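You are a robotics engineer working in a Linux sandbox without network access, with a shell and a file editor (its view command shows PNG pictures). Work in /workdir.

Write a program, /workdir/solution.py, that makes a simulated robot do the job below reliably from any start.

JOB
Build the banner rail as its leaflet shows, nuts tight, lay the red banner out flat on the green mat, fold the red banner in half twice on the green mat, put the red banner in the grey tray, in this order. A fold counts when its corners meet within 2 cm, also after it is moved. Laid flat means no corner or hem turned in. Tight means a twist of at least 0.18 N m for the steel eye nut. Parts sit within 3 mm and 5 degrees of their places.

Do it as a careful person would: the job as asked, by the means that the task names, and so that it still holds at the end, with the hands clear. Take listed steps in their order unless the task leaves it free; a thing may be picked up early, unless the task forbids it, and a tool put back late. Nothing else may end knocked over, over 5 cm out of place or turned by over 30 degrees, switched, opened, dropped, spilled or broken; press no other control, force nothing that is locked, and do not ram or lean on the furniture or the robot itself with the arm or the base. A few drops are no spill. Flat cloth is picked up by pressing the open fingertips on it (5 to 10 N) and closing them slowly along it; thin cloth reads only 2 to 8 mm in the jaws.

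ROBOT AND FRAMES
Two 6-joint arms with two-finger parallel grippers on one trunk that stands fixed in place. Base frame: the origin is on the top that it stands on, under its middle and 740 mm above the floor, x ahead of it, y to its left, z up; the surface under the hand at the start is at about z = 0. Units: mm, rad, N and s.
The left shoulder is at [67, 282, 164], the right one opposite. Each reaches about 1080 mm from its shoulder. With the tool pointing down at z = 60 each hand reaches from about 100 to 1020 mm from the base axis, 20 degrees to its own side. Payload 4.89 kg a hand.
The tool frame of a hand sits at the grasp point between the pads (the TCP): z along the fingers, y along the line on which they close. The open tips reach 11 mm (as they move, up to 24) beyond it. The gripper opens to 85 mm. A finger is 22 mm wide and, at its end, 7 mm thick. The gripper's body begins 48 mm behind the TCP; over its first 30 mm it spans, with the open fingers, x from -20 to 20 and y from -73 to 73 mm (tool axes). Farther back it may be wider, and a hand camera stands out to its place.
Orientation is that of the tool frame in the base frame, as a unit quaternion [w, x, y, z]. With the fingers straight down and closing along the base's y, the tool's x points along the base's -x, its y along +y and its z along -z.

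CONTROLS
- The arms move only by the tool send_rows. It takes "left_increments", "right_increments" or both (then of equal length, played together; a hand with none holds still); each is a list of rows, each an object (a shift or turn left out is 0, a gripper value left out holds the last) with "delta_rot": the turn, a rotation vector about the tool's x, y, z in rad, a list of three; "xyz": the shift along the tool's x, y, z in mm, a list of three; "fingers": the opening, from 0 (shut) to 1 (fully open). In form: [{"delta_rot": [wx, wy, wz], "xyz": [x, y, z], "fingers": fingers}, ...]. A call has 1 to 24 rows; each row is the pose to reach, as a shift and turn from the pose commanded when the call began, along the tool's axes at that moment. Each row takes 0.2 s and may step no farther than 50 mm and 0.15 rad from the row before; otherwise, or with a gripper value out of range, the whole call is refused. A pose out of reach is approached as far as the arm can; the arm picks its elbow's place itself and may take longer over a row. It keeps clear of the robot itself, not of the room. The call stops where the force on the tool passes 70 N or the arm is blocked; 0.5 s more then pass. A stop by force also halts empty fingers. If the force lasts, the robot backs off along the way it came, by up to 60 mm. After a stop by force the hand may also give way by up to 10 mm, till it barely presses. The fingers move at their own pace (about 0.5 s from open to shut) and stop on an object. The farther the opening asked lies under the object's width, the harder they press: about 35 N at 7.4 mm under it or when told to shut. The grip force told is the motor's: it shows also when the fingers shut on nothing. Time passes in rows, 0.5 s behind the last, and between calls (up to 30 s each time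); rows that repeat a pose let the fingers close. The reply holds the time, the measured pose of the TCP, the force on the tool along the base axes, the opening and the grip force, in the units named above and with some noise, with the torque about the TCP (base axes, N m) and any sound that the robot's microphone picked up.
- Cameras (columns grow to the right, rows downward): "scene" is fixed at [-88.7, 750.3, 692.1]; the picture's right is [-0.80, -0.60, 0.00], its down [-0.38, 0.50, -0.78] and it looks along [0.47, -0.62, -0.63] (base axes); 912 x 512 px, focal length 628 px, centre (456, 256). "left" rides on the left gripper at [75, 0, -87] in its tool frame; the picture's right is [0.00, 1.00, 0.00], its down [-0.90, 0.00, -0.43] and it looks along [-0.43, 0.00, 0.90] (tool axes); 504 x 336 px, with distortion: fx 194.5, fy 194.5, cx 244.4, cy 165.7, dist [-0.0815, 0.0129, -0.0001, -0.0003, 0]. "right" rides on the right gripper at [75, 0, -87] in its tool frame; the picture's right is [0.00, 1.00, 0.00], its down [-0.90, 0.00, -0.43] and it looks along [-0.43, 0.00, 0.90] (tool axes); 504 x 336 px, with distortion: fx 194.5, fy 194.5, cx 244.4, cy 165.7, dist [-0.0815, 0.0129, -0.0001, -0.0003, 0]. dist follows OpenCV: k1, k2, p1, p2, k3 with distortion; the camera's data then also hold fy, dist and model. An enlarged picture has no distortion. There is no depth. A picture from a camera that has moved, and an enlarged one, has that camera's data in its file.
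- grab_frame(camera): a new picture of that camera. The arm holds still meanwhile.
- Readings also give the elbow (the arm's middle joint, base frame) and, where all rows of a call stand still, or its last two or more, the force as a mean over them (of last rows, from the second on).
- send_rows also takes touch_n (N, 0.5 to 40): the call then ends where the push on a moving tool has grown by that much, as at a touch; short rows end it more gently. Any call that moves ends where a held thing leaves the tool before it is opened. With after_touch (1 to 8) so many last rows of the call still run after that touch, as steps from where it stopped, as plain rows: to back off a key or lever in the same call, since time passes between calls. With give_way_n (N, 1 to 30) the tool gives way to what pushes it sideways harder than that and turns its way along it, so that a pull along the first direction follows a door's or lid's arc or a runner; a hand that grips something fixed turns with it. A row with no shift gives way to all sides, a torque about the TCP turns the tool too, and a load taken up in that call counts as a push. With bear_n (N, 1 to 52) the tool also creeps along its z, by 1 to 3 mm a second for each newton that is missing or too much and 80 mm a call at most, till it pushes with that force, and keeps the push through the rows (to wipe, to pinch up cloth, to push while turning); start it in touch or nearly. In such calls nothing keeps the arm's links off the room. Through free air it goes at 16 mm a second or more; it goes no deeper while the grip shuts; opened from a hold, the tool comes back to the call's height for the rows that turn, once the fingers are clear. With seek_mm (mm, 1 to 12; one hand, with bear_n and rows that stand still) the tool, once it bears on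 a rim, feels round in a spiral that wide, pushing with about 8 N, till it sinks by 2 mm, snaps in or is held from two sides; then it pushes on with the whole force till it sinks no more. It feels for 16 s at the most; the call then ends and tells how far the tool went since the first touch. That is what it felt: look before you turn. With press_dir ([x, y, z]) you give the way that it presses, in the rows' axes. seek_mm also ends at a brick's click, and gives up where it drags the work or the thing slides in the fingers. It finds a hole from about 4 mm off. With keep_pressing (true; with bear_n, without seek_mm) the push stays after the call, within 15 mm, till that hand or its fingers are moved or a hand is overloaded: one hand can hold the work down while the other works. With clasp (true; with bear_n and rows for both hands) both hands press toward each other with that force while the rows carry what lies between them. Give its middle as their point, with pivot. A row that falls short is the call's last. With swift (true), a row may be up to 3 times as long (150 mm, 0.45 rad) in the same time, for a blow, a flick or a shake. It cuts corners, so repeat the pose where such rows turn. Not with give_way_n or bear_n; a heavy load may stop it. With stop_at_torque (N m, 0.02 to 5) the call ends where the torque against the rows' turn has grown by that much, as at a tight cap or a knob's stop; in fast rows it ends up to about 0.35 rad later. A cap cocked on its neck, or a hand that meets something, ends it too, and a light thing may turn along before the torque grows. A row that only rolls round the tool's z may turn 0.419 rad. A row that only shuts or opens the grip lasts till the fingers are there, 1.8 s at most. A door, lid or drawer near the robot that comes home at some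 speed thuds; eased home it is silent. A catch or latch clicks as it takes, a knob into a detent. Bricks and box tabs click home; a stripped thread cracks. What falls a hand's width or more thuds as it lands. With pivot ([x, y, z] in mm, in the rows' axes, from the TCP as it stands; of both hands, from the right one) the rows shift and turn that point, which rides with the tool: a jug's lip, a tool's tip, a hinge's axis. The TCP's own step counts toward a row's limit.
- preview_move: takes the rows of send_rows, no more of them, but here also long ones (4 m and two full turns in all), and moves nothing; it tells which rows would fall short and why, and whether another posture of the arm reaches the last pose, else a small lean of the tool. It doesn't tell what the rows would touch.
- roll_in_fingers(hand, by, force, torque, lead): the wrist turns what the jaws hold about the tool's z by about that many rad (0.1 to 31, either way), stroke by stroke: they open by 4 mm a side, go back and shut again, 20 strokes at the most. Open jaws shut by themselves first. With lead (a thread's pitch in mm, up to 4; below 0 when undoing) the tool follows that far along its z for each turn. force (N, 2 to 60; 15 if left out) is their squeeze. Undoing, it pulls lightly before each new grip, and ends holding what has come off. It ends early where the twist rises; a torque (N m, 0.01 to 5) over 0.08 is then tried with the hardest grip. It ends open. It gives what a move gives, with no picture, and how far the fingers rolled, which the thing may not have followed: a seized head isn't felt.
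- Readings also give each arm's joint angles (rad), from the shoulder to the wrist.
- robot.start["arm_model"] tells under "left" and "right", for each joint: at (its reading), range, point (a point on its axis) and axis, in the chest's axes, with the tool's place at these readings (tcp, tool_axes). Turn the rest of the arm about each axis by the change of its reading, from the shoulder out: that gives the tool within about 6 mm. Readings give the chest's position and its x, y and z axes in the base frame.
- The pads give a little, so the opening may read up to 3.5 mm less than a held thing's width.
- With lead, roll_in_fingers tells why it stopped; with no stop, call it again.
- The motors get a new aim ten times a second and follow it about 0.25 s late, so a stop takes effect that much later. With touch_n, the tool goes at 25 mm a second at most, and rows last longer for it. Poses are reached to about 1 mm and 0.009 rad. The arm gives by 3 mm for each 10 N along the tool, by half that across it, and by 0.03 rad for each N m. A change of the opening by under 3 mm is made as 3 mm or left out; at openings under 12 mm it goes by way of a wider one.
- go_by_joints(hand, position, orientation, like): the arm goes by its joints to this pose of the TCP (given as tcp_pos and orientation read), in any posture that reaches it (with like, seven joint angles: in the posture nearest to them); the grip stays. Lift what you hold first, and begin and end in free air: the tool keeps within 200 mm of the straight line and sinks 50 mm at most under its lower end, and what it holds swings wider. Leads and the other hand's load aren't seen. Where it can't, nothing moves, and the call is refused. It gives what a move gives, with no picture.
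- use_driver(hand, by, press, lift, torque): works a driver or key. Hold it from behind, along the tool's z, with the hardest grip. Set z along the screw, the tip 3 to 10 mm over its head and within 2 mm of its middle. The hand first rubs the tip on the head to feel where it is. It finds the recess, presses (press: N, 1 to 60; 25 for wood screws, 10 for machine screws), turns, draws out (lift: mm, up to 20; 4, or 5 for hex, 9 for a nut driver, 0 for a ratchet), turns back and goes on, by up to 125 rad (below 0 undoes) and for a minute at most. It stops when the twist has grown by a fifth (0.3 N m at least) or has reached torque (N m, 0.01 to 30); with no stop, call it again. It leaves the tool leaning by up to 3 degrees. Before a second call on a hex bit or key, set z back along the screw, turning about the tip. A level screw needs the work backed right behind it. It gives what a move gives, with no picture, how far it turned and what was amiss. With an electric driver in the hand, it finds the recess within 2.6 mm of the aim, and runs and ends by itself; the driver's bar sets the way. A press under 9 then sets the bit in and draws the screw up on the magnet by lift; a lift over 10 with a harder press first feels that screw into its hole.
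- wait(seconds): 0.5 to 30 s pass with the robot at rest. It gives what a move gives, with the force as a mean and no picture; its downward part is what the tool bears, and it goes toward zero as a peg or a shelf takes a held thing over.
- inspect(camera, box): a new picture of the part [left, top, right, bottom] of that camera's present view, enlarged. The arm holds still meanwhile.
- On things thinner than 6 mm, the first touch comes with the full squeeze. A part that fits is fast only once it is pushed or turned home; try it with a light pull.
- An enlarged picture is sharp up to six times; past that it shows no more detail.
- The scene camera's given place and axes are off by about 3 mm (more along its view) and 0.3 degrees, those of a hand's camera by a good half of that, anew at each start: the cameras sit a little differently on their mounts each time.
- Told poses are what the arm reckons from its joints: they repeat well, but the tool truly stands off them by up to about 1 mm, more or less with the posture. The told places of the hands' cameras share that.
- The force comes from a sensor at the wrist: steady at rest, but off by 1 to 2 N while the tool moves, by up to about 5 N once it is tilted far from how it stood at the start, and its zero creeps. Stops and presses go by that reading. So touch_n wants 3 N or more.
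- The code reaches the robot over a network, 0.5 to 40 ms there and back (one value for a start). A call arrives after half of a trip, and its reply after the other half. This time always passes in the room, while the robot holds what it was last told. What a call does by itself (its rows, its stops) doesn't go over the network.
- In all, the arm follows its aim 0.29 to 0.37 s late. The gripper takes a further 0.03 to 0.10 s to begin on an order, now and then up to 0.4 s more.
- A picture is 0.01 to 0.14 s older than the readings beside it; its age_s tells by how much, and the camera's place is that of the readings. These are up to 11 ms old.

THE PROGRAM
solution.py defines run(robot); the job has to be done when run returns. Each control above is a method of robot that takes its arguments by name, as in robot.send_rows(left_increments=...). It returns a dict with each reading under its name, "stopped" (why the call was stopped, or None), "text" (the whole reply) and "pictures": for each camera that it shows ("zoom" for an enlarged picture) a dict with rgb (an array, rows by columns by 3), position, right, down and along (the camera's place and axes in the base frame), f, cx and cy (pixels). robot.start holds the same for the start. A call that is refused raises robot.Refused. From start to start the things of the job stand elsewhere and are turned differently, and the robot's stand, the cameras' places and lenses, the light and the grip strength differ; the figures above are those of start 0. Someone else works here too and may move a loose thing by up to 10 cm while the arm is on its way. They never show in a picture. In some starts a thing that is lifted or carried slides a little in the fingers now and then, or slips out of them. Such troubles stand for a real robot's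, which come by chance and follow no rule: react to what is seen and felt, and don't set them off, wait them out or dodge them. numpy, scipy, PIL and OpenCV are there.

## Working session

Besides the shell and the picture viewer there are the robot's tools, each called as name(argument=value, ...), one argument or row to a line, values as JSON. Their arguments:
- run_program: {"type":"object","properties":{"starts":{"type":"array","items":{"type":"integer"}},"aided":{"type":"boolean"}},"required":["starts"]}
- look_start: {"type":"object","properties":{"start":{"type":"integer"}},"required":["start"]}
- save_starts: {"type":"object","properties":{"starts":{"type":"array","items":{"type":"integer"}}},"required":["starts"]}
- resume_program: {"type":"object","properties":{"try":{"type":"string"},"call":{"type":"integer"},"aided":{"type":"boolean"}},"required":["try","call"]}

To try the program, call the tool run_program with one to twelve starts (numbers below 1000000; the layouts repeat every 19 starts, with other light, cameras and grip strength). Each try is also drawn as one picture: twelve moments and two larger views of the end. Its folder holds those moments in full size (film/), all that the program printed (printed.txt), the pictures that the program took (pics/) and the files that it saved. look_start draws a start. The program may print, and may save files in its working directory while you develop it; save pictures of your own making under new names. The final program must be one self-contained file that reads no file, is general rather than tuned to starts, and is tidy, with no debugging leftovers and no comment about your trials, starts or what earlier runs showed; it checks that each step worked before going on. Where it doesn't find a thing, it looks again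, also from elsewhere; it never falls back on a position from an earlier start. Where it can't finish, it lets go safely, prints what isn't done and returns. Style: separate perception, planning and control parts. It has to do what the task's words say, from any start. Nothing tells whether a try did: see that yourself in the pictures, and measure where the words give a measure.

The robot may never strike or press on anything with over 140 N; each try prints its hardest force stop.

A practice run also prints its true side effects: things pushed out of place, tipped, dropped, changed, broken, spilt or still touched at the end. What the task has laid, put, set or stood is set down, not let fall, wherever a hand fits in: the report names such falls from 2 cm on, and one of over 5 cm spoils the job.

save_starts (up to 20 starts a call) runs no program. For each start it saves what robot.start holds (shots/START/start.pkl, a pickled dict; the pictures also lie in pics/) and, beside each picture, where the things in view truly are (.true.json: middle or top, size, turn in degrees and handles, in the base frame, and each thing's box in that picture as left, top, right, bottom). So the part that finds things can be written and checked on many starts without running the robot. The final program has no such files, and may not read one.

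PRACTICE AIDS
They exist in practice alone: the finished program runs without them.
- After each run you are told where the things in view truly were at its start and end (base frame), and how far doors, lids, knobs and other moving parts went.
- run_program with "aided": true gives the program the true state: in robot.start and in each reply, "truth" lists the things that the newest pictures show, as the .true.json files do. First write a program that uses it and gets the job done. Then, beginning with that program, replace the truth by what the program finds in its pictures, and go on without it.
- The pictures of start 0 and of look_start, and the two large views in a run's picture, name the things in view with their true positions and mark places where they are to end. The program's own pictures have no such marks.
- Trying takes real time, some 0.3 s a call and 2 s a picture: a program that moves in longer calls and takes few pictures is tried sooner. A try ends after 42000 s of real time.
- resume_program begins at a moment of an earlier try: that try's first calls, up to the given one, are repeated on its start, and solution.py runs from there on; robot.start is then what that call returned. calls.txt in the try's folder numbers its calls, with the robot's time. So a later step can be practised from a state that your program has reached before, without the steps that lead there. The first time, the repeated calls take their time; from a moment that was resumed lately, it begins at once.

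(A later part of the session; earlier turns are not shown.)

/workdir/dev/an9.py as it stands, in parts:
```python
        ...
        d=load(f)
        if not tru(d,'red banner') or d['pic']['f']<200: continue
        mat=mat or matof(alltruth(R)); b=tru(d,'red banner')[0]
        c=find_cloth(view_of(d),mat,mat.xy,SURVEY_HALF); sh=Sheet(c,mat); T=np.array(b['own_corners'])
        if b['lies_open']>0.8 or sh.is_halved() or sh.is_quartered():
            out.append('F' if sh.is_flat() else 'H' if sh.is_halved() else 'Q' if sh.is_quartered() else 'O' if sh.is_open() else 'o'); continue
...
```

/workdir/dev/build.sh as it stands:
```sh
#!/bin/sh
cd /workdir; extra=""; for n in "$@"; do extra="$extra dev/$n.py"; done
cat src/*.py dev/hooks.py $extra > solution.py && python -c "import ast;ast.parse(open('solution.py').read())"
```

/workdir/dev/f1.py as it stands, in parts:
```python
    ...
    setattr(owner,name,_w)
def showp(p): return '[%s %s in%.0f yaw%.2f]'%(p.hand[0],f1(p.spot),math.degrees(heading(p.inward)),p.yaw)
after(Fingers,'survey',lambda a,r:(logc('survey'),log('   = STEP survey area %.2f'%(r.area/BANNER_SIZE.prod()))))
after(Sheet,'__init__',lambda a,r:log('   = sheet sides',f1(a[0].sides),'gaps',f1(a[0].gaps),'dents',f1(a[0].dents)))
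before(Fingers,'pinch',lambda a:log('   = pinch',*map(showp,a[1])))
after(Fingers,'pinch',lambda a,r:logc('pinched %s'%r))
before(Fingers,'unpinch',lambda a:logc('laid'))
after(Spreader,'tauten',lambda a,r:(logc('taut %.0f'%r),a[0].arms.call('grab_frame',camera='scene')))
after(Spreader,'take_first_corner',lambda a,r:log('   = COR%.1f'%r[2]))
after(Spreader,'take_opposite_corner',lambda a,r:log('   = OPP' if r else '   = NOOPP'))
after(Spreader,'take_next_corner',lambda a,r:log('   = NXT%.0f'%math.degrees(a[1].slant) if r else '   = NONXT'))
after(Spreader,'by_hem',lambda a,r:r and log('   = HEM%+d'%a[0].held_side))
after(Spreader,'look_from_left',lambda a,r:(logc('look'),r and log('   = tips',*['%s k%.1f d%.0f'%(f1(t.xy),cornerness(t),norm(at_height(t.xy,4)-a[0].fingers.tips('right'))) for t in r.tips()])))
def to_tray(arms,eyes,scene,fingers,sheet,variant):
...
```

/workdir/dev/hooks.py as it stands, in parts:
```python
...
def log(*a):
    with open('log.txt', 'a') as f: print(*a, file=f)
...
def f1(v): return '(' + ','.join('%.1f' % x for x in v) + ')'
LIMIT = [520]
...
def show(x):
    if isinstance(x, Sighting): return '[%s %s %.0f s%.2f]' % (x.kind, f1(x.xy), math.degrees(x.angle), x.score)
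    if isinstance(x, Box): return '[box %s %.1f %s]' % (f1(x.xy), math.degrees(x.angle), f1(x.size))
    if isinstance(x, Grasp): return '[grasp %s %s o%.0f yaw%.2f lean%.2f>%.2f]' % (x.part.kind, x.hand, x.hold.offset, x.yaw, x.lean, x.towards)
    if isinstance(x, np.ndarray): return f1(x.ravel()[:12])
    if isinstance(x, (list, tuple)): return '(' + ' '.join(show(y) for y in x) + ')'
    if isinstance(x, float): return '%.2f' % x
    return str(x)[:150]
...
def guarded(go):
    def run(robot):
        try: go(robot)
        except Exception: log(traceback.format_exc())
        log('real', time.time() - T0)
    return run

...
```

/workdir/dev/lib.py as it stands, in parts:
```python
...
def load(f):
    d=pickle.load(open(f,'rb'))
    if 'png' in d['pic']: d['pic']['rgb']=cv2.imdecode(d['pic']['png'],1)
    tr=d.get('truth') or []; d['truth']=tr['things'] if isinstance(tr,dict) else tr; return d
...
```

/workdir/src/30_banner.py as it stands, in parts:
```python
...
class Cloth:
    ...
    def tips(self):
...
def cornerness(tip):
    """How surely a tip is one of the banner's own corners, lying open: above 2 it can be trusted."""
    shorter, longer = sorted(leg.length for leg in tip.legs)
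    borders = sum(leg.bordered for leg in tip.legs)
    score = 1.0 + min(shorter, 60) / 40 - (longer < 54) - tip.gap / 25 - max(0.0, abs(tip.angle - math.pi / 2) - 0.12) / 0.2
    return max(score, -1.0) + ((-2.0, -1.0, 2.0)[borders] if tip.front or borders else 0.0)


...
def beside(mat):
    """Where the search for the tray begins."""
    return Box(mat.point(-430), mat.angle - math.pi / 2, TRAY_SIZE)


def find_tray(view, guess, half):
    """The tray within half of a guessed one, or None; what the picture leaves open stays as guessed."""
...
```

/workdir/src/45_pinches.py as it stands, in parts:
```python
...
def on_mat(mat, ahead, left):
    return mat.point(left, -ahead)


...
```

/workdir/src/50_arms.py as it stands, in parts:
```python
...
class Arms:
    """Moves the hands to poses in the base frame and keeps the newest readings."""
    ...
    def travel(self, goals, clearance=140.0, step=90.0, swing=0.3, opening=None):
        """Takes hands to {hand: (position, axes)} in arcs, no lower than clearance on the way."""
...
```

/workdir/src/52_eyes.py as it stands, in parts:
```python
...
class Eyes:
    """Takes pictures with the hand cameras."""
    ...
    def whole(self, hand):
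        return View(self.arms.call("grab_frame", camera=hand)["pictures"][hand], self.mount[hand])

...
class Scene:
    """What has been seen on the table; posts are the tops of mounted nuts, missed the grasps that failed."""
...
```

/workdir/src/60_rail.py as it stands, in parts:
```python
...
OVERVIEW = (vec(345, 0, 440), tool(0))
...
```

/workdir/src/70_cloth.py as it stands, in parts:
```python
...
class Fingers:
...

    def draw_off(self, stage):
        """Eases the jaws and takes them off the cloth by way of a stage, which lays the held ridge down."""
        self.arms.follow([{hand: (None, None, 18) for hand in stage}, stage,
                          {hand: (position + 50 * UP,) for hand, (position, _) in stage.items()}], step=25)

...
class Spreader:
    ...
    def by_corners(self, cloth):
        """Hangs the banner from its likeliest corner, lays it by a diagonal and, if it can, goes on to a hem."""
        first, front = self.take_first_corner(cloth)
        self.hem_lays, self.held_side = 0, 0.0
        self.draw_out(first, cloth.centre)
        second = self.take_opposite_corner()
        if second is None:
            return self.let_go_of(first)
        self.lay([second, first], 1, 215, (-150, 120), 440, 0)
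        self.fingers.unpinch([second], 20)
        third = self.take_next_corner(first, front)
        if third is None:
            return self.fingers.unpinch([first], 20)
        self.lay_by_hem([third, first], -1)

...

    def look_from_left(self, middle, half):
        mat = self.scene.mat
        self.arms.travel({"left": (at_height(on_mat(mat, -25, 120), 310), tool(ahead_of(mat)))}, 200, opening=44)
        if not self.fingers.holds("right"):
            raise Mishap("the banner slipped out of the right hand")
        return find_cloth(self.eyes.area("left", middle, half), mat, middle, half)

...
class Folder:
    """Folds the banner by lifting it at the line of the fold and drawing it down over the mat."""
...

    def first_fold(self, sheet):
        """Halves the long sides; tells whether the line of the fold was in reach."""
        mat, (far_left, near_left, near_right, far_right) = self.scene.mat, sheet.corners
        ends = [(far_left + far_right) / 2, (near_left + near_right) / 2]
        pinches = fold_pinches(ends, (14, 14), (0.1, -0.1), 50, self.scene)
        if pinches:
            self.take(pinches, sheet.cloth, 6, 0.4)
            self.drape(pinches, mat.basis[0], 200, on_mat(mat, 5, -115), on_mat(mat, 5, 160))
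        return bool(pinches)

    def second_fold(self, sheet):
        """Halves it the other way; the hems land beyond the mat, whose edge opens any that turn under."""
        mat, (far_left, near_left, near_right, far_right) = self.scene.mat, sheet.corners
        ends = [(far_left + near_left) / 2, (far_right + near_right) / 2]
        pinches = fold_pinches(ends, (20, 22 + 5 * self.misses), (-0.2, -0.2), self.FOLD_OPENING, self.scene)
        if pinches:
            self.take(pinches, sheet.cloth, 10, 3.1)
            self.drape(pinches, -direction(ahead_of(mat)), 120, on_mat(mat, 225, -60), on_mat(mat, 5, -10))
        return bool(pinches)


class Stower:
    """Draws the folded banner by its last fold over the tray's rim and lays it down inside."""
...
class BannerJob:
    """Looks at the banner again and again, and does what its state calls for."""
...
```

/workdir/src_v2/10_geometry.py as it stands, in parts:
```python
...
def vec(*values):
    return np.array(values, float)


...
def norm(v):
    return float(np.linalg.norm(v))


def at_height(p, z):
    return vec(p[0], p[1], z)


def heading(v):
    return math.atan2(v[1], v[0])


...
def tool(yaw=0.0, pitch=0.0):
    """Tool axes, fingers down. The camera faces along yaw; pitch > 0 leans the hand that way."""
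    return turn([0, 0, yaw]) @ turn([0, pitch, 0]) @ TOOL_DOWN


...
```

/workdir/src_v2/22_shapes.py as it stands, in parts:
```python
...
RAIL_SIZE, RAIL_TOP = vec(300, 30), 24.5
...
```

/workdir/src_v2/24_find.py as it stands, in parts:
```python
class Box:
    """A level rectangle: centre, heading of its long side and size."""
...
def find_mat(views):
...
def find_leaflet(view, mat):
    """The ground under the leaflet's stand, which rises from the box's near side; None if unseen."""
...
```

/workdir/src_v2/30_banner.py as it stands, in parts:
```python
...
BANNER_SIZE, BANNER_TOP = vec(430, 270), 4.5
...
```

```bash
cd /workdir && cat src/30_banner.py src/50_arms.py src/52_eyes.py src/80_run.py
```

```text
# ======================================================================================
# Perception: the banner
# ======================================================================================

BANNER_SIZE, BANNER_TOP = vec(434, 275), 4.5
OUTLINE_STEP = 2.0
EAR_GAP = 8.5
BORDER_INSET = 17.0
# Stretches of the outline (from, to, allowed miss) in which a straight edge is sought beside a tip.
EDGE_FITS = ((8, 80, 2.6), (26, 90, 2.2), (8, 80, 4.0), (8, 54, 2.2), (6, 34, 2.0))
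BLUNT_FITS = ((26, 90, 2.6), (44, 108, 2.6))

# An edge that leaves a tip: its direction, its normal into the cloth, how far it runs straight,
# and whether the border printed on the banner's front runs beside it.
Leg = namedtuple("Leg", "along normal length bordered")
# A place where the outline juts out. If it has two straight legs, xy is where they meet and gap how far
# the cloth stays from there. The first leg lies clockwise of the second; front tells which face is up.
Tip = namedtuple("Tip", "xy angle inward legs gap front")


def redness(rgb):
    logs = np.log(rgb.astype(np.float32) + 4)
    return logs[..., 0] - logs[..., 1]


def fit_line(points):
    """A point on the best line, its direction from the first point to the last, and the worst miss."""
    middle = points.mean(0)
    along = np.linalg.svd(points - middle, full_matrices=False)[2][0]
    along = along * np.sign(along @ (points[-1] - points[0]))
    return middle, along, float(np.abs((points - middle) @ across(along)).max())


def meet(a, u, b, v):
    return a + u * ((b - a) @ across(v)) / (u @ across(v))


class Cloth:
    """The banner seen from above: its mask in a plan and its outline, counterclockwise."""

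    def __init__(self, plan, mask):
        self.plan, self.mask, self.redness = plan, mask, redness(plan.rgb)
        green = plan.seen & (plan.colours()[0] < -0.4)
        self.front_redness = (np.median(self.redness[green]) if green.sum() > 100 else -0.4) + 1.41
        self.area, self.centre = mask.sum() * plan.pitch ** 2, plan.xy[mask].mean(0)
        self.cut_off = bool((morph(mask, cv2.MORPH_DILATE, 2) & ~np.pad(plan.seen[1:-1, 1:-1], 1)).any())
        self.depths = (ndimage.distance_transform_edt(mask) - ndimage.distance_transform_edt(~mask)) * plan.pitch
        ring = max(cv2.findContours(mask.astype(np.uint8), cv2.RETR_EXTERNAL, cv2.CHAIN_APPROX_NONE)[0], key=len)
        ring = ndimage.gaussian_filter1d(plan.point(ring[::-1, 0]), 1.0, axis=0, mode="wrap")
        lengths = np.r_[0, np.cumsum(np.linalg.norm(np.diff(ring, axis=0), axis=1))]
        marks = np.arange(0, lengths[-1], OUTLINE_STEP)
        self.outline = np.stack([np.interp(marks, lengths, ring[:, k]) for k in (0, 1)], 1)

    def depth(self, points):
        """How far the points lie within the outline; below 0 outside."""
        return self.sample(self.depths, np.atleast_2d(points))

    def stretch(self, index, start, end):
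        """The outline from start to end millimetres on from a point of it."""
        steps = np.arange(start, end + np.sign(end - start), np.sign(end - start) * OUTLINE_STEP) / OUTLINE_STEP
        return self.outline[(index + steps.astype(int)) % len(self.outline)]

    def sample(self, image, points):
        return ndimage.map_coordinates(image, np.moveaxis(self.plan.pixel(points), -1, 0)[::-1], order=1, mode="nearest")

    def straight_run(self, index, way, fits):
        """A point on the straight edge that leaves a point of the outline, its direction and its length."""
        for start, end, slack in fits:
            point, along, miss = fit_line(self.stretch(index, way * start, way * end))
            if miss < slack:
                return point, along, end
        return point, along, 0

    def leg(self, xy, along, normal, length):
        steps = np.arange(26, np.clip(length, 34, 64), 3.0)[:, None, None]
        insets = (BORDER_INSET + np.arange(-5, 6, 1.0))[None, :, None]
        paleness = -self.sample(self.redness, xy + along * steps + normal * insets)
        beside = -self.sample(self.redness, xy + along * steps[:, 0] + normal * 7)
        return Leg(along, normal, length, bool(np.mean(paleness.max(1) - beside > 0.3) > 0.7))

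    def tip_at(self, index):
        xy, gap = self.outline[index], 0.0
        close, beyond = ([self.straight_run(index, way, fits) for way in (1, -1)] for fits in (EDGE_FITS, BLUNT_FITS))
        for runs, skew, farthest in ((close, 0.3, 32), ((close[0], beyond[1]), 0.25, 45), ((beyond[0], close[1]), 0.25, 45),
                                     (close, 0.6, 32)):
            (a, u, length_u), (b, v, length_v) = runs
            angle = (heading(v) - heading(u)) % (2 * math.pi)
            if min(length_u, length_v) > 0 and abs(angle - math.pi / 2) < skew and norm(meet(a, u, b, v) - xy) < farthest:
                xy = meet(a, u, b, v)
                gap = self.distance_to(xy)
                break
        near = self.mask & (np.linalg.norm(self.plan.xy - xy, axis=-1) < 60 + gap)
        legs = (self.leg(xy, u, across(u), length_u), self.leg(xy, v, -across(v), length_v))
        front = np.percentile(self.redness[near & (self.depths > 1)], 65) > self.front_redness
        return Tip(xy, angle, unit(self.plan.xy[near].mean(0) - xy), legs, gap, bool(front))

    def tips(self):
        back, ahead = (np.roll(self.outline, shift, 0) - self.outline for shift in (13, -13))
        angles = (np.arctan2(back[:, 1], back[:, 0]) - np.arctan2(ahead[:, 1], ahead[:, 0])) % (2 * math.pi)
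        sharpest = (angles == ndimage.minimum_filter1d(angles, 33, mode="wrap")) & (angles < 2.6)
        tips = []
        for tip in sorted(map(self.tip_at, np.flatnonzero(sharpest)), key=cornerness, reverse=True):
            if all(norm(tip.xy - better.xy) > 15 for better in tips):
                tips.append(tip)
        return tips

    def distance_to(self, xy):
        return float(np.linalg.norm(self.outline - xy, axis=1).min())

    def handedness(self, tip):
        """1 if a long hem seems to leave a tip as its second leg, -1 if as its first, else 0."""
        steps = np.arange(50, 470, 10.0)
        first, second = (10 * np.cumprod(self.depth(tip.xy + 12 * leg.normal + steps[:, None] * leg.along) > -0.06 * steps).sum()
                         for leg in tip.legs)
        return int(np.sign(second - first)) if max(first, second) > 280 else 0


def cornerness(tip):
    """How surely a tip is one of the banner's own corners, lying open: above 2 it can be trusted."""
    shorter, longer = sorted(leg.length for leg in tip.legs)
    borders = sum(leg.bordered for leg in tip.legs)
    score = 1.0 + min(shorter, 60) / 40 - (longer < 54) - tip.gap / 25 - max(0.0, abs(tip.angle - math.pi / 2) - 0.12) / 0.2
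    return max(score, -1.0) + ((-2.0, -1.0, 2.0)[borders] if tip.front or borders else 0.0)


def find_cloth(view, mat, centre, half, pitch=1.5, z=BANNER_TOP):
    """The banner within half of centre, or None."""
    plan = Plan(view, centre, half, z, pitch)
    red = plan.seen & (plan.colours()[0] > 0.3)
    on_mat = plan.seen & (mat.outside(plan.xy) < -4) & (redness(cv2.GaussianBlur(plan.rgb, (0, 0), 0.7)) > 0.0)
    mask = morph(red, cv2.MORPH_CLOSE, 4 / pitch) | (on_mat & morph(red, cv2.MORPH_DILATE, 30 / pitch))
    mask = largest(ndimage.binary_fill_holes(morph(mask, cv2.MORPH_OPEN, 1)))
    return Cloth(plan, mask) if mask.sum() * pitch ** 2 > 600 else None


class Sheet:
    """Four straight edges fitted to a cloth: corners far left, near left, near right and far right.

    Side k ends at corner k. A corner's gap is the cloth missing there, a side's dent how much it wavers.
    """

    def __init__(self, cloth, mat):
        box = box_round(cloth.plan, cloth.mask)
        frame = Box(box.xy, mat.angle + wrap(box.angle - mat.angle, math.pi / 2), (0, 0))
        local, self.cloth, self.dents, lines = frame.local(cloth.outline), cloth, [], []
        half = np.ptp(local, axis=0) / 2
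        for axis, sign in ((1, -1), (0, 1), (1, 1), (0, -1)):
            along, out = local[:, 1 - axis], sign * local[:, axis]
            edge = (out > 0.3 * half[axis]) & (np.abs(along) < max(half[1 - axis] - 32, 0.5 * half[1 - axis]))
            points = cloth.outline[edge if edge.sum() > 5 else out > 0].astype(np.float32)
            dx, dy, x, y = cv2.fitLine(points, cv2.DIST_HUBER, 2.0, 0.01, 0.01).ravel()
            lines.append((vec(x, y), vec(dx, dy)))
            self.dents.append(float(np.ptp((points - (x, y)) @ vec(-dy, dx))))
        self.corners = np.array([meet(*lines[k], *lines[(k + 1) % 4]) for k in range(4)])
        self.gaps = [self.gap_at(corner) for corner in self.corners]
        self.sides = np.linalg.norm(np.roll(self.corners, 1, 0) - self.corners, axis=1)
        self.skew = abs(norm(self.corners[0] - self.corners[2]) - norm(self.corners[1] - self.corners[3]))

    def gap_at(self, corner):
        cloth = self.cloth
        tip = cloth.tip_at(np.linalg.norm(cloth.outline - corner - 20 * unit(corner - cloth.centre), axis=1).argmin())
        return min(cloth.distance_to(corner), tip.gap or math.inf)

    def matches(self, size, slack, gap, dent):
        """Whether it is a rectangle of this size (far side first), within these limits."""
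        return (np.abs(self.sides - np.tile(size, 2)).max() < slack and self.skew < 2 * slack
                and max(self.gaps) < gap and max(self.dents) < dent)

    def lies_on(self, box, margin=4.0):
        return box.outside(self.corners).max() < margin

    def is_open(self):
        return self.matches(BANNER_SIZE, 42, 27, 26)

    def is_flat(self):
        return self.matches(BANNER_SIZE, 14, EAR_GAP, 14)

    def is_halved(self):
        return self.matches(BANNER_SIZE * (0.5, 1) + 1, 13, 12, 14)

    def is_quartered(self):
        size = BANNER_SIZE / 2 + (2, 0)
        return self.matches(size, 17, 16, 16) or self.matches(size[::-1], 17, 16, 16)


# ======================================================================================
# Perception: the tray
# ======================================================================================

TRAY_SIZE, TRAY_RIM, TRAY_FLOOR = vec(322, 222), 36.0, 4.0


def beside(mat):
    """Where the search for the tray begins."""
    return Box(mat.point(-430), mat.angle - math.pi / 2, TRAY_SIZE)


def find_tray(view, guess, half):
    """The tray within half of a guessed one, or None; what the picture leaves open stays as guessed."""
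    plan = Plan(view, guess.xy, half + 220, TRAY_RIM, 4.0)
    hues, grey, light = plan.colours()
    plain = np.abs(hues) < 0.25
    known = view.shows(view.project(np.dstack([plan.xy, np.full(hues.shape, TRAY_RIM)])), past_fingers=True)
    tray, ground = plain & (grey > 0.6) & (light > -0.15), (hues < -0.4) | (plain & (grey < 0.35) & (light > -0.6))
    evidence = (known * (1.0 * tray - ground)).astype(np.float32)
    cut = np.ceil(np.ones(2) * half / plan.pitch).astype(int)
    best = (-math.inf,)
    for turned in np.arange(-0.7, 0.71, 0.035):
        box = Box(guess.xy, guess.angle + turned, TRAY_SIZE)
        edges = [at_height(box.point(*(TRAY_SIZE / 2 - inset) * (i, j)), z)
                 for i in (-1, 1) for j in (-1, 1) for inset, z in ((0, TRAY_RIM), (6, 0.0))]
        pattern = cv2.fillConvexPoly(np.zeros(hues.shape, np.float32), cv2.convexHull(plan.cast(edges)), 1)
        scores = cv2.matchTemplate(evidence, pattern[cut[1]:-cut[1], cut[0]:-cut[0]], cv2.TM_CCORR)
        shifts = (np.stack(np.meshgrid(*map(np.arange, scores.shape[::-1])), -1) - cut) * plan.pitch
        scores = scores - 1.5 * np.linalg.norm(shifts, axis=-1) - 150 * abs(turned)
        best = max(best, (scores.max(), turned, *((peak(scores) - cut) * plan.pitch)))
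    found = Box(guess.xy + best[2:], guess.angle + best[1], TRAY_SIZE)
    within = evidence[found.outside(plan.xy) < 0]
    return found if (within > 0).sum() > 0.2 * within.size and (within < 0).sum() < 0.06 * within.size else None

# ======================================================================================
# Control: the two arms
# ======================================================================================

class Arms:
    """Moves the hands to poses in the base frame and keeps the newest readings."""

    ROWS = 24
    GIVE = 0.4  # mm for each newton along the tool

    def __init__(self, robot):
        self.robot = robot
        self.state = robot.start
        self.leaflet = None
        self.aim = {hand: (self.position(hand), self.axes(hand)) for hand in HANDS}

    def call(self, control, **arguments):
        try:
            reply = getattr(self.robot, control)(**arguments)
        except self.robot.Refused as refusal:
            raise Mishap(f"the robot refused {control}: {refusal}") from refusal
        if "left_tcp_pos" in reply:
            self.state = reply
        return reply

    def position(self, hand):
        return np.array(self.state[hand + "_tcp_pos"], float)

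    def axes(self, hand):
        w, x, y, z = self.state[hand + "_orientation"]
        return Rotation.from_quat([x, y, z, w]).as_matrix()

    def width(self, hand):
        return float(self.state[hand + "_width"])

    def force(self, hand):
        return np.array(self.state.get(hand + "_mean force", self.state[hand + "_ft_force"]), float)

    def joints(self, hand):
        return np.array(self.state[hand + "_joint angles"], float)

    def rows(self, hand, poses):
        """The rows for poses (position, axes, opening or None), counted from the commanded pose."""
        p0, r0 = self.aim[hand]
        return [{"xyz": (r0.T @ (p - p0)).tolist(), "delta_rot": rotvec_of(r0.T @ r).tolist(),
                 **({} if opening is None else {"fingers": float(np.clip(opening / 85.0, 0, 1))})}
                for p, r, opening in poses]

    def note_aim(self, hand, asked, stopped, pressing):
        """Keeps track of the commanded pose, which stops and presses move away from the pose asked."""
        (p, r), force = (self.position(hand), self.axes(hand)), self.force(hand)
        if stopped or norm(p - asked[0]) > 2.5 + self.GIVE * norm(force) + 100 * pressing:
            asked = (p, r)
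        if pressing:
            self.aim[hand] = (asked[0] + r[:, 2] * ((p - self.GIVE * force - asked[0]) @ r[:, 2]), asked[1])
        else:
            trust = 0.25 * (norm(force) < 2.5)
            self.aim[hand] = (asked[0] + trust * (p - asked[0]), asked[1] @ turn(trust * rotvec_of(asked[1].T @ r)))

    def play(self, tracks, **options):
        """Runs equally long lists of (position, axes, opening or None), one pose a row."""
        for first in range(0, len(next(iter(tracks.values()))), self.ROWS):
            parts = {hand: poses[first:first + self.ROWS] for hand, poses in tracks.items()}
            reply = self.call("send_rows", **{hand + "_increments": self.rows(hand, poses)
                                              for hand, poses in parts.items()}, **options)
            for hand, poses in parts.items():
                self.note_aim(hand, poses[-1], reply["stopped"], "bear_n" in options)
            if reply["stopped"] or any(norm(self.aim[hand][0] - poses[-1][0]) > 2 for hand, poses in parts.items()):
                break
        return reply

    def follow(self, stages, step=48.0, swing=0.145, **options):
        """Passes through stages, each {hand: (position, axes, opening)}; None keeps a value."""
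        hands = [hand for hand in HANDS if any(hand in stage for stage in stages)]
        now = dict(self.aim)
        tracks = {hand: [] for hand in hands}
        for stage in stages:
            legs = {}
            for hand in hands:
                p0, r0 = now[hand]
                p, r, opening = (tuple(stage.get(hand, ())) + (None,) * 3)[:3]
                now[hand] = (p0 if p is None else np.asarray(p, float), r0 if r is None else r)
                legs[hand] = (p0, r0, now[hand][0] - p0, rotvec_of(r0.T @ now[hand][1]), opening)
            pace = stage.get("step", step)
            count = max([stage.get("rows", 1)] + [
                math.ceil(max(norm(leg[2]) / pace, norm(leg[3]) / swing) - 1e-6) for leg in legs.values()])
            for hand, (p0, r0, shift, rotation, opening) in legs.items():
                tracks[hand] += [(p0 + shift * k / count, r0 @ turn(rotation * k / count), opening)
                                 for k in range(1, count + 1)]
        if max([step] + [stage.get("step", 0) for stage in stages]) > 50 or swing > 0.15:
            options["swift"] = True
        return self.play(tracks, **options)

    def move(self, hand, position=None, axes=None, opening=None, **options):
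        return self.follow([{hand: (position, axes, opening)}], **options)

    def shift(self, hand, offset, opening=None, **options):
        return self.move(hand, self.aim[hand][0] + offset, None, opening, **options)

    def roll(self, hand, angle, pace, **options):
        """Turns a hand about its own axis, by pace a row."""
        (p, r), count = self.aim[hand], max(2, math.ceil(abs(angle) / pace))
        return self.play({hand: [(p, r @ turn(UP * angle * k / count), None) for k in range(1, count + 1)]}, **options)

    def route(self, hand, goal, clearance):
        return plan_route(hand, self.aim[hand], goal, clearance, self.leaflet)

    def travel(self, goals, clearance=140.0, step=90.0, swing=0.3, opening=None):
        """Takes hands to {hand: (position, axes)} in arcs, no lower than clearance on the way."""
        routes = {hand: self.route(hand, goal, clearance) for hand, goal in goals.items()}
        costs = {hand: np.cumsum([0.0] + [
            max(norm(b[0] - a[0]) / step, norm(rotvec_of(a[1].T @ b[1])) / swing, 1e-4)
            for a, b in zip(route, route[1:])]) for hand, route in routes.items()}
        count = math.ceil(max(cost[-1] for cost in costs.values()) + 0.8)
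        shares = np.cumsum([0.6] + [1.0] * (count - 2) + [0.6])[:count]
        tracks = {}
        for hand, route in routes.items():
            marks = np.interp(shares / shares[-1] * costs[hand][-1], costs[hand], np.arange(len(route)))
            tracks[hand] = []
            for mark in marks:
                k = min(int(mark), len(route) - 2)
                (p0, r0), (p1, r1), part = route[k], route[k + 1], mark - k
                tracks[hand].append((p0 + (p1 - p0) * part, r0 @ turn(rotvec_of(r0.T @ r1) * part), opening))
        self.play(tracks, **({"swift": True} if step > 48 or swing > 0.145 else {}))
        for hand, goal in goals.items():
            self.expect_at(hand, goal[0])

    def expect_at(self, hand, position, tolerance=10.0):
        if norm(self.position(hand) - position) > tolerance:
            raise Mishap(f"the {hand} hand did not get where it was sent")

    def can_follow(self, hand, poses):
        rows = self.rows(hand, [(p, r, None) for p, r in poses])
        return self.call("preview_move", **{hand + "_increments": rows})["text"].startswith("every row")

# ======================================================================================
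# Control: looking round
# ======================================================================================

class Eyes:
    """Takes pictures with the hand cameras."""

    def __init__(self, arms):
        self.arms = arms
        self.mount = {hand: np.zeros(6) for hand in HANDS}
        self.sample = {hand: (self.whole(hand), arms.position(hand), arms.axes(hand)) for hand in HANDS}

    def whole(self, hand):
        return View(self.arms.call("grab_frame", camera=hand)["pictures"][hand], self.mount[hand])

    def pixels_of(self, hand, points):
        """Where points lie in the hand camera's present view."""
        view, position, axes = self.sample[hand]
        return view.project((points - self.arms.position(hand)) @ self.arms.axes(hand) @ axes.T + position)

    def enlarge(self, hand, points):
        pixels = self.pixels_of(hand, np.array(points, float))
        size = np.array(self.sample[hand][0].rgb.shape[1::-1])
        low = np.clip(pixels.min(0), 0, size - 40)
        high = np.clip(pixels.max(0), low + 30, size)
        picture = self.arms.call("inspect", camera=hand, box=[*low.tolist(), *high.tolist()])["pictures"]["zoom"]
        return View(picture, self.mount[hand])

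    def area(self, hand, centre, half, z=0.0):
        return self.enlarge(hand, [at_height(centre + half * vec(i, j), z) for i in (-1, 1) for j in (-1, 1)])

    def spot(self, hand, point, radius):
        return self.enlarge(hand, circle(point, UP, radius, radius / 2)[:, :3])


PART_RADII = {"flat spacer": 9.0, "tipped spacer": 11.0, "lying nut": 20.0, "standing nut": 15.0}


class Scene:
    """What has been seen on the table; posts are the tops of mounted nuts, missed the grasps that failed."""

    def __init__(self):
        self.mat = self.rail = self.strip = self.leaflet = self.tray = self.overview = None
        self.parts, self.posts, self.missed = [], [], []

    def floor_at(self, xy):
        return MAT_TOP if self.mat.outside(xy) < 0 else 0.0

    def covered(self):
        """The ground that the rail in its cradle and the loose strip take up."""
        boxes = [Box(self.rail.xy, self.rail.angle, RAIL_SIZE + (16, 16))] if self.rail else []
        return boxes + ([Box(self.strip.xy, self.strip.angle, STRIP_SIZE)] if self.strip else [])

    def hand_room(self, position, axes, opening):
        """How far a hand that stands on the table stays from the leaflet, the finished rail and the tray's rim."""
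        body, tips = (position + points @ axes.T for points in (HAND_CORNERS, fingertip_corners(opening + 16)))
        gaps = [leaflet_clearance(self.leaflet, position, axes), body[:, 2].min() - MAT_TOP]
        if self.rail:
            cradle = self.covered()[0]
            gaps += [np.maximum(cradle.outside(body), body[:, 2] - 85).min(), cradle.outside(tips).min()]
        if self.tray:
            gaps += [np.maximum(self.tray.outside(body), body[:, 2] - TRAY_RIM).min() - 4,
                     max(self.tray.outside(tips).min(), -self.tray.outside(tips).max() - 4)]
        return min(gaps)

    def ground_room(self, points):
        """How far points on the table lie from what stands round the mat."""
        boxes = self.covered() + [box for box in (self.leaflet, self.tray) if box]
        return np.min([box.outside(points) for box in boxes], 0)

    def rail_is_clear_of(self, part):
        return self.rail is None or self.rail.outside(part.xy) > 0

    def room_at(self, points, wanted):
        """How far the points are from all things but the wanted one."""
        gaps = [box.outside(points).min() for box in self.covered() if norm(box.xy - wanted.xy) > 10]
        gaps += [np.linalg.norm(points[:, :2] - part.xy, axis=1).min() - PART_RADII[part.kind]
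                 for part in self.parts if norm(part.xy - wanted.xy) > 15]
        return min(gaps, default=100.0)

    def forget(self, xy):
        self.parts = [part for part in self.parts if norm(part.xy - xy) > 22]

    def note(self, part):
        self.forget(part.xy)
        self.parts.append(part)

    def free_spot(self, size):
        """A bare box on the mat, as near to the rail as can be; its long side lies across the mat."""
        plan = Plan(self.overview, self.mat.xy, MAT_SIZE / 2, MAT_TOP, 3.0, self.mat.angle)
        taken = plan.xy[morph(plan.colours()[0] > 0.2, cv2.MORPH_OPEN, 1)]
        taken = np.vstack([taken.reshape(-1, 2)] + [part.xy for part in self.parts])
        spots = []
        for along in np.arange(-220, 221, 20):
            for side in (0, 40, -40, 80, -80) if size[0] < 150 else (0,):
                box = Box(self.mat.point(along, side), self.mat.angle - math.pi / 2, size)
                room = min([30.0, *box.outside(taken)])
                reach = min(reach_margin(hand, at_height(box.xy, 30), TOOL_DOWN) for hand in HANDS)
                spots.append((norm(box.xy - self.rail.xy) - 20 * room - 5 * min(reach, 40), box))
        return min(spots, key=lambda spot: spot[0])[1]


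# ======================================================================================
# The job
# ======================================================================================

def let_go_safely(bench, banner):
    """Sets down whatever is held and lifts the hands clear."""
    try:
        if bench.held:
            bench.recover()
        elif bench.scene.mat:
            banner.fingers.recover()
    except (Mishap, Failed) as trouble:
        print("the hands are not clear:", trouble)


def run(robot):
    arms, scene = Arms(robot), Scene()
    eyes = Eyes(arms)
    bench, banner = Bench(arms, eyes, scene), BannerJob(arms, eyes, scene)
    undone = "the rail, and laying out, folding and putting away the banner"
    try:
        bench.overview()
        RailBuilder(arms, eyes, scene, bench).build()
        undone = "the banner is not folded in the tray"
        banner.do()
    except (Mishap, Failed) as trouble:
        let_go_safely(bench, banner)
        print(f"not done: {undone} ({trouble})")
    else:
        print("done: the rail is built and the banner lies folded in the tray")
```

```bash
cd /workdir && cat dev/mock.py; cat dev/sc.py
```

```text
"""Kinematic stand-in: catches typos, reach and hand-distance problems. usage: mock.py MX MY"""
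import sys,os,pickle,numpy as np,cv2,math
from scipy.spatial.transform import Rotation as Ro
os.makedirs('/tmp/mock',exist_ok=True); os.chdir('/tmp/mock'); os.system('rm -f /tmp/mock/*')
G={}; exec(compile(open('/workdir/solution.py').read(),'sol','exec'),G)
M=np.array([float(sys.argv[1]),float(sys.argv[2])])
def rect(x0,x1,y0,y1): return [(x1,y1),(x0,y1),(x0,y0),(x1,y0)]
STATES=[[(130,0),(130,70),(-40,130),(-60,60),(-150,0),(-30,-30),(-10,40)],[(0,215),(-60,155),(-30,-230),(30,-230),(60,155)],
 [(125,255),(-104,111),(-35,0),(-104,-110),(125,-253)],[(120,255),(-110,255),(-135,200),(-135,-170),(120,-175)],rect(-130,140,-175,255),rect(-135,135,-45,170),rect(-55,80,-77,138)]
class Rob:
    Refused=ValueError
    def __init__(s):
        s.start=pickle.load(open('/workdir/shots/0/start.pkl','rb')); s.t=0; s.k=int(sys.argv[3]) if len(sys.argv)>3 else 0; s.lift=False
        s.P={h:np.array(s.start[h+'_tcp_pos']) for h in('left','right')}; s.R={h:np.diag([-1.,1,-1]) for h in s.P}; s.W={h:85. for h in s.P}; s.n=0
    def reply(s,**k):
        r={'time_s':round(s.t,1),'stopped':None,'text':'every row','truth':[{'name':'grey tray','top':[424.0,-590.0,4.0],'yaw':-95.0}]}
        for h in s.P:
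            x,y,z,w=Ro.from_matrix(s.R[h]).as_quat()
            r.update({h+'_tcp_pos':list(s.P[h]),h+'_orientation':[w,x,y,z],h+'_ft_force':[0,0,0],h+'_ft_torque':[0,0,0],h+'_width':s.W[h],h+'_joint angles':[0]*7})
        r.update(k); return r
    def send_rows(s,left_increments=None,right_increments=None,**o):
        s.n+=1; rows={h:r for h,r in(('left',left_increments),('right',right_increments)) if r}; P0=dict(s.P); R0=dict(s.R); warn={}
        for i in range(len(next(iter(rows.values())))):
            for h in rows:
                r=rows[h][i]; p=P0[h]+R0[h]@np.array(r['xyz']); R=R0[h]@Ro.from_rotvec(r['delta_rot']).as_matrix(); m=3 if o.get('swift') else 1
                a=Ro.from_matrix(s.R[h].T@R).as_rotvec()
                if np.linalg.norm(p-s.P[h])>50*m+.01 or (np.linalg.norm(a)>.15*m+1e-6 and np.abs(a[:2]).max()>1e-4): raise ValueError('step too long')
                s.P[h],s.R[h]=p,R
                if 'fingers' in r:
                    w=max(r['fingers']*85,2.4 if 'bear_n' in o or s.W[h]==2.4 else 0)
                    if s.W[h]==2.4 and w>2.4 and (h=='right' or s.k==1): s.k=min(s.k+1,len(STATES)-1)
                    if s.k==0 and s.W['right']==2.4 and p[2]>400: s.k=1
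                    s.W[h]=w
                g=G['reach_margin'](h,p,R)
                if g<0: warn[h+' reach']=min(warn.get(h+' reach',0),round(g))
                g=G['wrist_roll'](h,p,R)
                if abs(g)>3: warn[h+' roll']=round(g,2)
            pts={h:s.P[h]+np.vstack([G['HAND_CORNERS'],[[0,0,24],[0,0,-180],[0,0,-242]]])@s.R[h].T for h in s.P}
            d=np.linalg.norm(pts['left'][:,None]-pts['right'][None],axis=2).min()
            if d<110: warn['near']=min(warn.get('near',(999,)),(round(d),i,[int(v) for v in np.r_[s.P['left'],s.P['right']]]))
            s.t+=.2
        if 'bear_n' in o:
            for h in rows: s.P[h]=s.P[h]+s.R[h][:,2]*(3+24*-s.R[h][2,2]-s.P[h][2])/s.R[h][2,2]
        if warn: G['log']('   WARN',warn)
        s.t+=.5; return s.reply()
    def preview_move(s,**k): return {'text':'every row'}
    def wait(s,seconds): s.t+=seconds; return s.reply()
    def pic(s,cam,box=None):
        if cam=='scene': cam='right'
        R=s.R[cam]; ax=R@np.array([[0,1,0],[-.903,0,-.43],[-.43,0,.903]]).T; eye=s.P[cam]+R@np.array([75,0,-87.]); f,cx,cy=194.5,244.4,165.7
        if box:
            z=min(504/(box[2]-box[0]),336/(box[3]-box[1])); f*=z; cx=(cx-(box[0]+box[2])/2)*z+252; cy=(cy-(box[1]+box[3])/2)*z+168
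        tex=np.full((1600,1200,3),(150,118,96),np.uint8); T=lambda q:np.round(np.array(q)+(200,900)).astype(np.int32)
        cv2.fillPoly(tex,[T(M+rect(-170,170,-280,280))],(50,125,95))
        c,sn=math.cos(-.09),math.sin(-.09); rot=np.array([[c,sn],[-sn,c]])
        cv2.fillPoly(tex,[T(np.array(rect(-161,161,-111,111))@rot+(424,-590))],(170,172,178))
        cv2.fillPoly(tex,[T(M+STATES[s.k])],(150,90,110))
        u,v=np.meshgrid(np.arange(504)+.5,np.arange(336)+.5); d=np.stack([(u-cx)/f,(v-cy)/f,u*0+1],-1)@ax.T
        q=(eye+d*((4-eye[2])/np.minimum(d[...,2:],-1e-3))).astype(np.float32)
        return dict(rgb=cv2.remap(tex,q[...,0]+200,q[...,1]+900,1,borderMode=cv2.BORDER_REPLICATE),position=eye,right=ax[:,0],down=ax[:,1],along=ax[:,2],f=f,cx=cx,cy=cy)
    def grab_frame(s,camera): return s.reply(pictures={camera:s.pic(camera)})
    def inspect(s,camera,box): return s.reply(pictures={'zoom':s.pic(camera,box)})
G['LIMIT'][0]=900
G['run'](Rob())
import sys,glob,re
for R in sorted(glob.glob('/workdir/runs/%s_start*'%sys.argv[1]),key=lambda r:int(r.split('start')[1])):
    try: L=open(R+'/log.txt').read().splitlines()
    except Exception: continue
    out=[];t='0';n='0'
    for l in L:
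        m=re.match(r'(\d+) ([\d.]+) ',l)
        if m: n,t=m.groups()
        if l.startswith('   = STEP survey'): out.append('#%s@%s:%s'%(n,t.split('.')[0],l.split()[-1]))
        elif re.match(r'   = [A-Z]{3}',l): out.append(l[5:])
        elif 'PRINT' in l: out.append('{%s:%s}'%(n,l.split('PRINT ')[1].replace('trying again: ','').replace('the ','')[:32]))
        elif 'STOP' in l and 'touch' not in l: out.append('STOP'+n)
        elif l.startswith(('DONE','real')): out.append(l[:9])
        elif re.match(r'[\w.]*(Error|Failed|Mishap|Refused)\b',l): out.append('!!'+n+' '+l[:110])
    print(R.split('start')[1],' '.join(out))
```

```bash
cd /workdir && cat > dev/f2.py <<'EOF'

def print(*a, file=None):
    if file is None: log('   PRINT', *a)
    else: file.write(' '.join(map(str, a)) + '\n')
def banner():
    for t in TRUTH.get('now', []):
        if t['name']=='red banner': return t
def corners(): return np.array(banner()['own_corners'],float)
def spread():
    t=banner()
    if not t: return -1
    c=corners(); return max(norm(a-b) for a in c for b in c)
def pairs():
    t=banner()
    if not t: return -1
    c=corners(); d=lambda i,j:norm(c[i]-c[j])
    return min(max(d(0,1),d(2,3)),max(d(0,3),d(1,2)))
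def logc(tag):
    t=banner()
    if t: log('   C',tag,*[f1(c).replace('.0','') for c in t['own_corners']],'open',t['lies_open'],'top',t['top_z'])
def after(owner,name,fn):
    f0=getattr(owner,name)
    def _w(*a,**k):
        r=f0(*a,**k); fn(a,r); return r
    setattr(owner,name,_w)
def before(owner,name,fn):
    f0=getattr(owner,name)
    def _w(*a,**k):
        fn(a); return f0(*a,**k)
    setattr(owner,name,_w)
def showp(p): return '[%s %s in%.0f yaw%.2f]'%(p.hand[0],f1(p.spot),math.degrees(heading(p.inward)),p.yaw)
def _survey(a,r):
    logc('survey'); t=banner(); tag=''
    if t: tag='/S%.0f'%spread() if spread()<80 else '/P%.0f'%pairs() if pairs()<70 else '/o%.2f'%t['lies_open'] if isinstance(t['lies_open'],float) else ''
    log('   = STEP survey area %.2f%s'%(r.area/BANNER_SIZE.prod(),tag))
after(Fingers,'survey',_survey)
after(Sheet,'__init__',lambda a,r:log('   = sheet sides',f1(a[0].sides),'gaps',f1(a[0].gaps),'dents',f1(a[0].dents),'skew %.0f'%a[0].skew,*map(f1,a[0].corners)))
before(Fingers,'pinch',lambda a:log('   = pinch',*map(showp,a[1])))
after(Fingers,'pinch',lambda a,r:logc('pinched %s'%r))
before(Fingers,'unpinch',lambda a:logc('laid'))
before(Fingers,'draw_off',lambda a:logc('laid'))
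before(Fingers,'slide',lambda a:log('   = slide',*['%s%s+%s'%(s.hand[0],f1(s.spot),f1(s.shift)) for s in a[1]]))
before(Fingers,'slide',lambda a:log('   = STR') if len(a[1])==2 else log('   = SCR') if len(a)>2 else None)
after(Spreader,'tauten',lambda a,r:logc('taut %.0f'%r))
after(Spreader,'take_first_corner',lambda a,r:log('   = COR'))
after(Spreader,'take_opposite_corner',lambda a,r:log('   = OPP' if r else '   = NOOPP'))
after(Spreader,'take_next_corner',lambda a,r:log('   = NXT%.0f'%math.degrees(a[1].slant) if r else '   = NONXT'))
after(Spreader,'by_hem',lambda a,r:r and log('   = HEM%+d'%a[0].held_side))
after(Spreader,'look_from_left',lambda a,r:(logc('look'),r and log('   = tips',*['%s k%.1f d%.0f'%(f1(t.xy),cornerness(t),norm(at_height(t.xy,4)-a[0].fingers.tips('right'))) for t in r.tips()])))
before(Folder,'first_fold',lambda a:log('   = FLAT'))
before(Folder,'second_fold',lambda a:log('   = FOLD2'))
before(Stower,'stow',lambda a:log('   = STOW'))
after(Stower,'survey',lambda a,r:(logc('tray'),log('   = END/S%.0f'%spread())))
def variants(robot): pass
def go(robot):
    arms=Arms(robot); eyes=Eyes(arms); scene=Scene(); variants(robot)
    arms.travel({'left':(vec(400,400,330),tool(0)),'right':OVERVIEW},330)
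    view=eyes.whole('right'); scene.mat=mat=find_mat([view]); scene.leaflet=arms.leaflet=find_leaflet(view,mat)
    scene.tray=find_tray(view,beside(mat),vec(260,200)); log('mat',show(mat),'tray',show(scene.tray))
    scene.rail=Box(on_mat(mat,0,335),0,RAIL_SIZE)
    BannerJob(arms,eyes,scene).do(); log('DONE')
LIMIT[0]=250
run=guarded(go)
EOF
cat > dev/v1.py <<'EOF'
def variants(robot):
    k=int(abs(robot.start['right_tcp_pos'][0])*10)
    Folder.FOLD_OPENING=(40,56,76)[k%3]; Stower.GRIP=((56,10),(56,20),(80,14))[k//3%3]
    log('   = VAR%d/%d,%d'%(Folder.FOLD_OPENING,*Stower.GRIP))
EOF
dev/build.sh f2 v1 && python - <<'EOF'
import pickle,glob
for s in sorted(int(p.split('/')[1]) for p in glob.glob('shots/*/start.pkl')):
    k=int(abs(pickle.load(open(f'shots/{s}/start.pkl','rb'))['right_tcp_pos'][0])*10); print(s,(40,56,76)[k%3],k//3%3,end=' | ')
EOF
grep -n "C survey" runs/023_start12/log.txt | head -3; sed -n 1,40p src/60_rail.py
```

```text
0 40 1 | 1 40 1 | 2 40 0 | 3 40 0 | 4 76 0 | 5 76 1 | 6 56 0 | 7 40 0 | 8 76 1 | 9 76 0 | 10 40 1 | 11 40 2 | 12 76 1 | 13 40 2 | 14 76 2 | 15 40 1 | 16 56 2 | 17 56 0 | 18 76 0 | 8:   C survey (288,-198,4) (391,-157,4) (525,-120,6) (369,-22,29) open 0.23 top 65.0
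66:   C survey (471,109,4) (209,102,4) (210,-328,4) (483,-323,4) open 0.99 top 17.0
83:   C survey (514,-191,4) (239,-190,4) (236,-189,6) (510,-192,5) open 0.52 top 10.0

# ======================================================================================
# Control: handling the parts of the kit
# ======================================================================================

LEFT_PARK = (at_height(ARM_BASE["left"] + 480 * direction(2.25), 350), tool(2.25))
RIGHT_STANDBY = (vec(380, -330, 300), tool(0))
OVERVIEW = (vec(345, 0, 440), tool(0))
# Poses from which the table is searched, each with the areas (middle, half size) enlarged from there.
SEARCHES = (
    ((vec(450, 170, 360), tool(0)), ((380, 350, 105, 210), (560, 350, 105, 210), (430, -30, 160, 200))),
    ((vec(230, 170, 360), tool(math.pi, -0.15)), ((210, 350, 105, 210), (30, 300, 105, 200), (140, -30, 160, 200))),
    ((vec(330, 260, 300), tool(math.pi / 2, -0.15)), ((160, 400, 180, 130), (480, 400, 180, 130), (330, 200, 250, 100))),
    ((vec(400, -300, 360), tool(0)), ((380, -300, 170, 250), (380, -600, 170, 150))),
)


class Bench:
    """Finds, takes and sets down the parts of the kit, and keeps the idle arm out of the way."""

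    def __init__(self, arms, eyes, scene):
        self.arms, self.eyes, self.scene = arms, eyes, scene
        self.held = None

    def clear_for(self, hand):
        idle = other(hand)
        pose = LEFT_PARK if idle == "left" else RIGHT_STANDBY
        if norm(self.arms.position(idle) - pose[0]) > 30:
            self.arms.travel({idle: pose}, 200)

    def reach(self, hand, position, axes, clearance=140.0, **options):
        self.arms.travel({hand: (position, axes)}, clearance, **options)

    def overview(self):
        for shift in (vec(0, 0, 0), vec(40, -120, 30), vec(-40, 60, 30)):
            self.arms.travel({"left": LEFT_PARK, "right": (OVERVIEW[0] + shift, OVERVIEW[1])},
                             340 if self.scene.mat is None else 200)
            view = self.eyes.whole("right")
            mat = find_mat([view])
            if mat:
```

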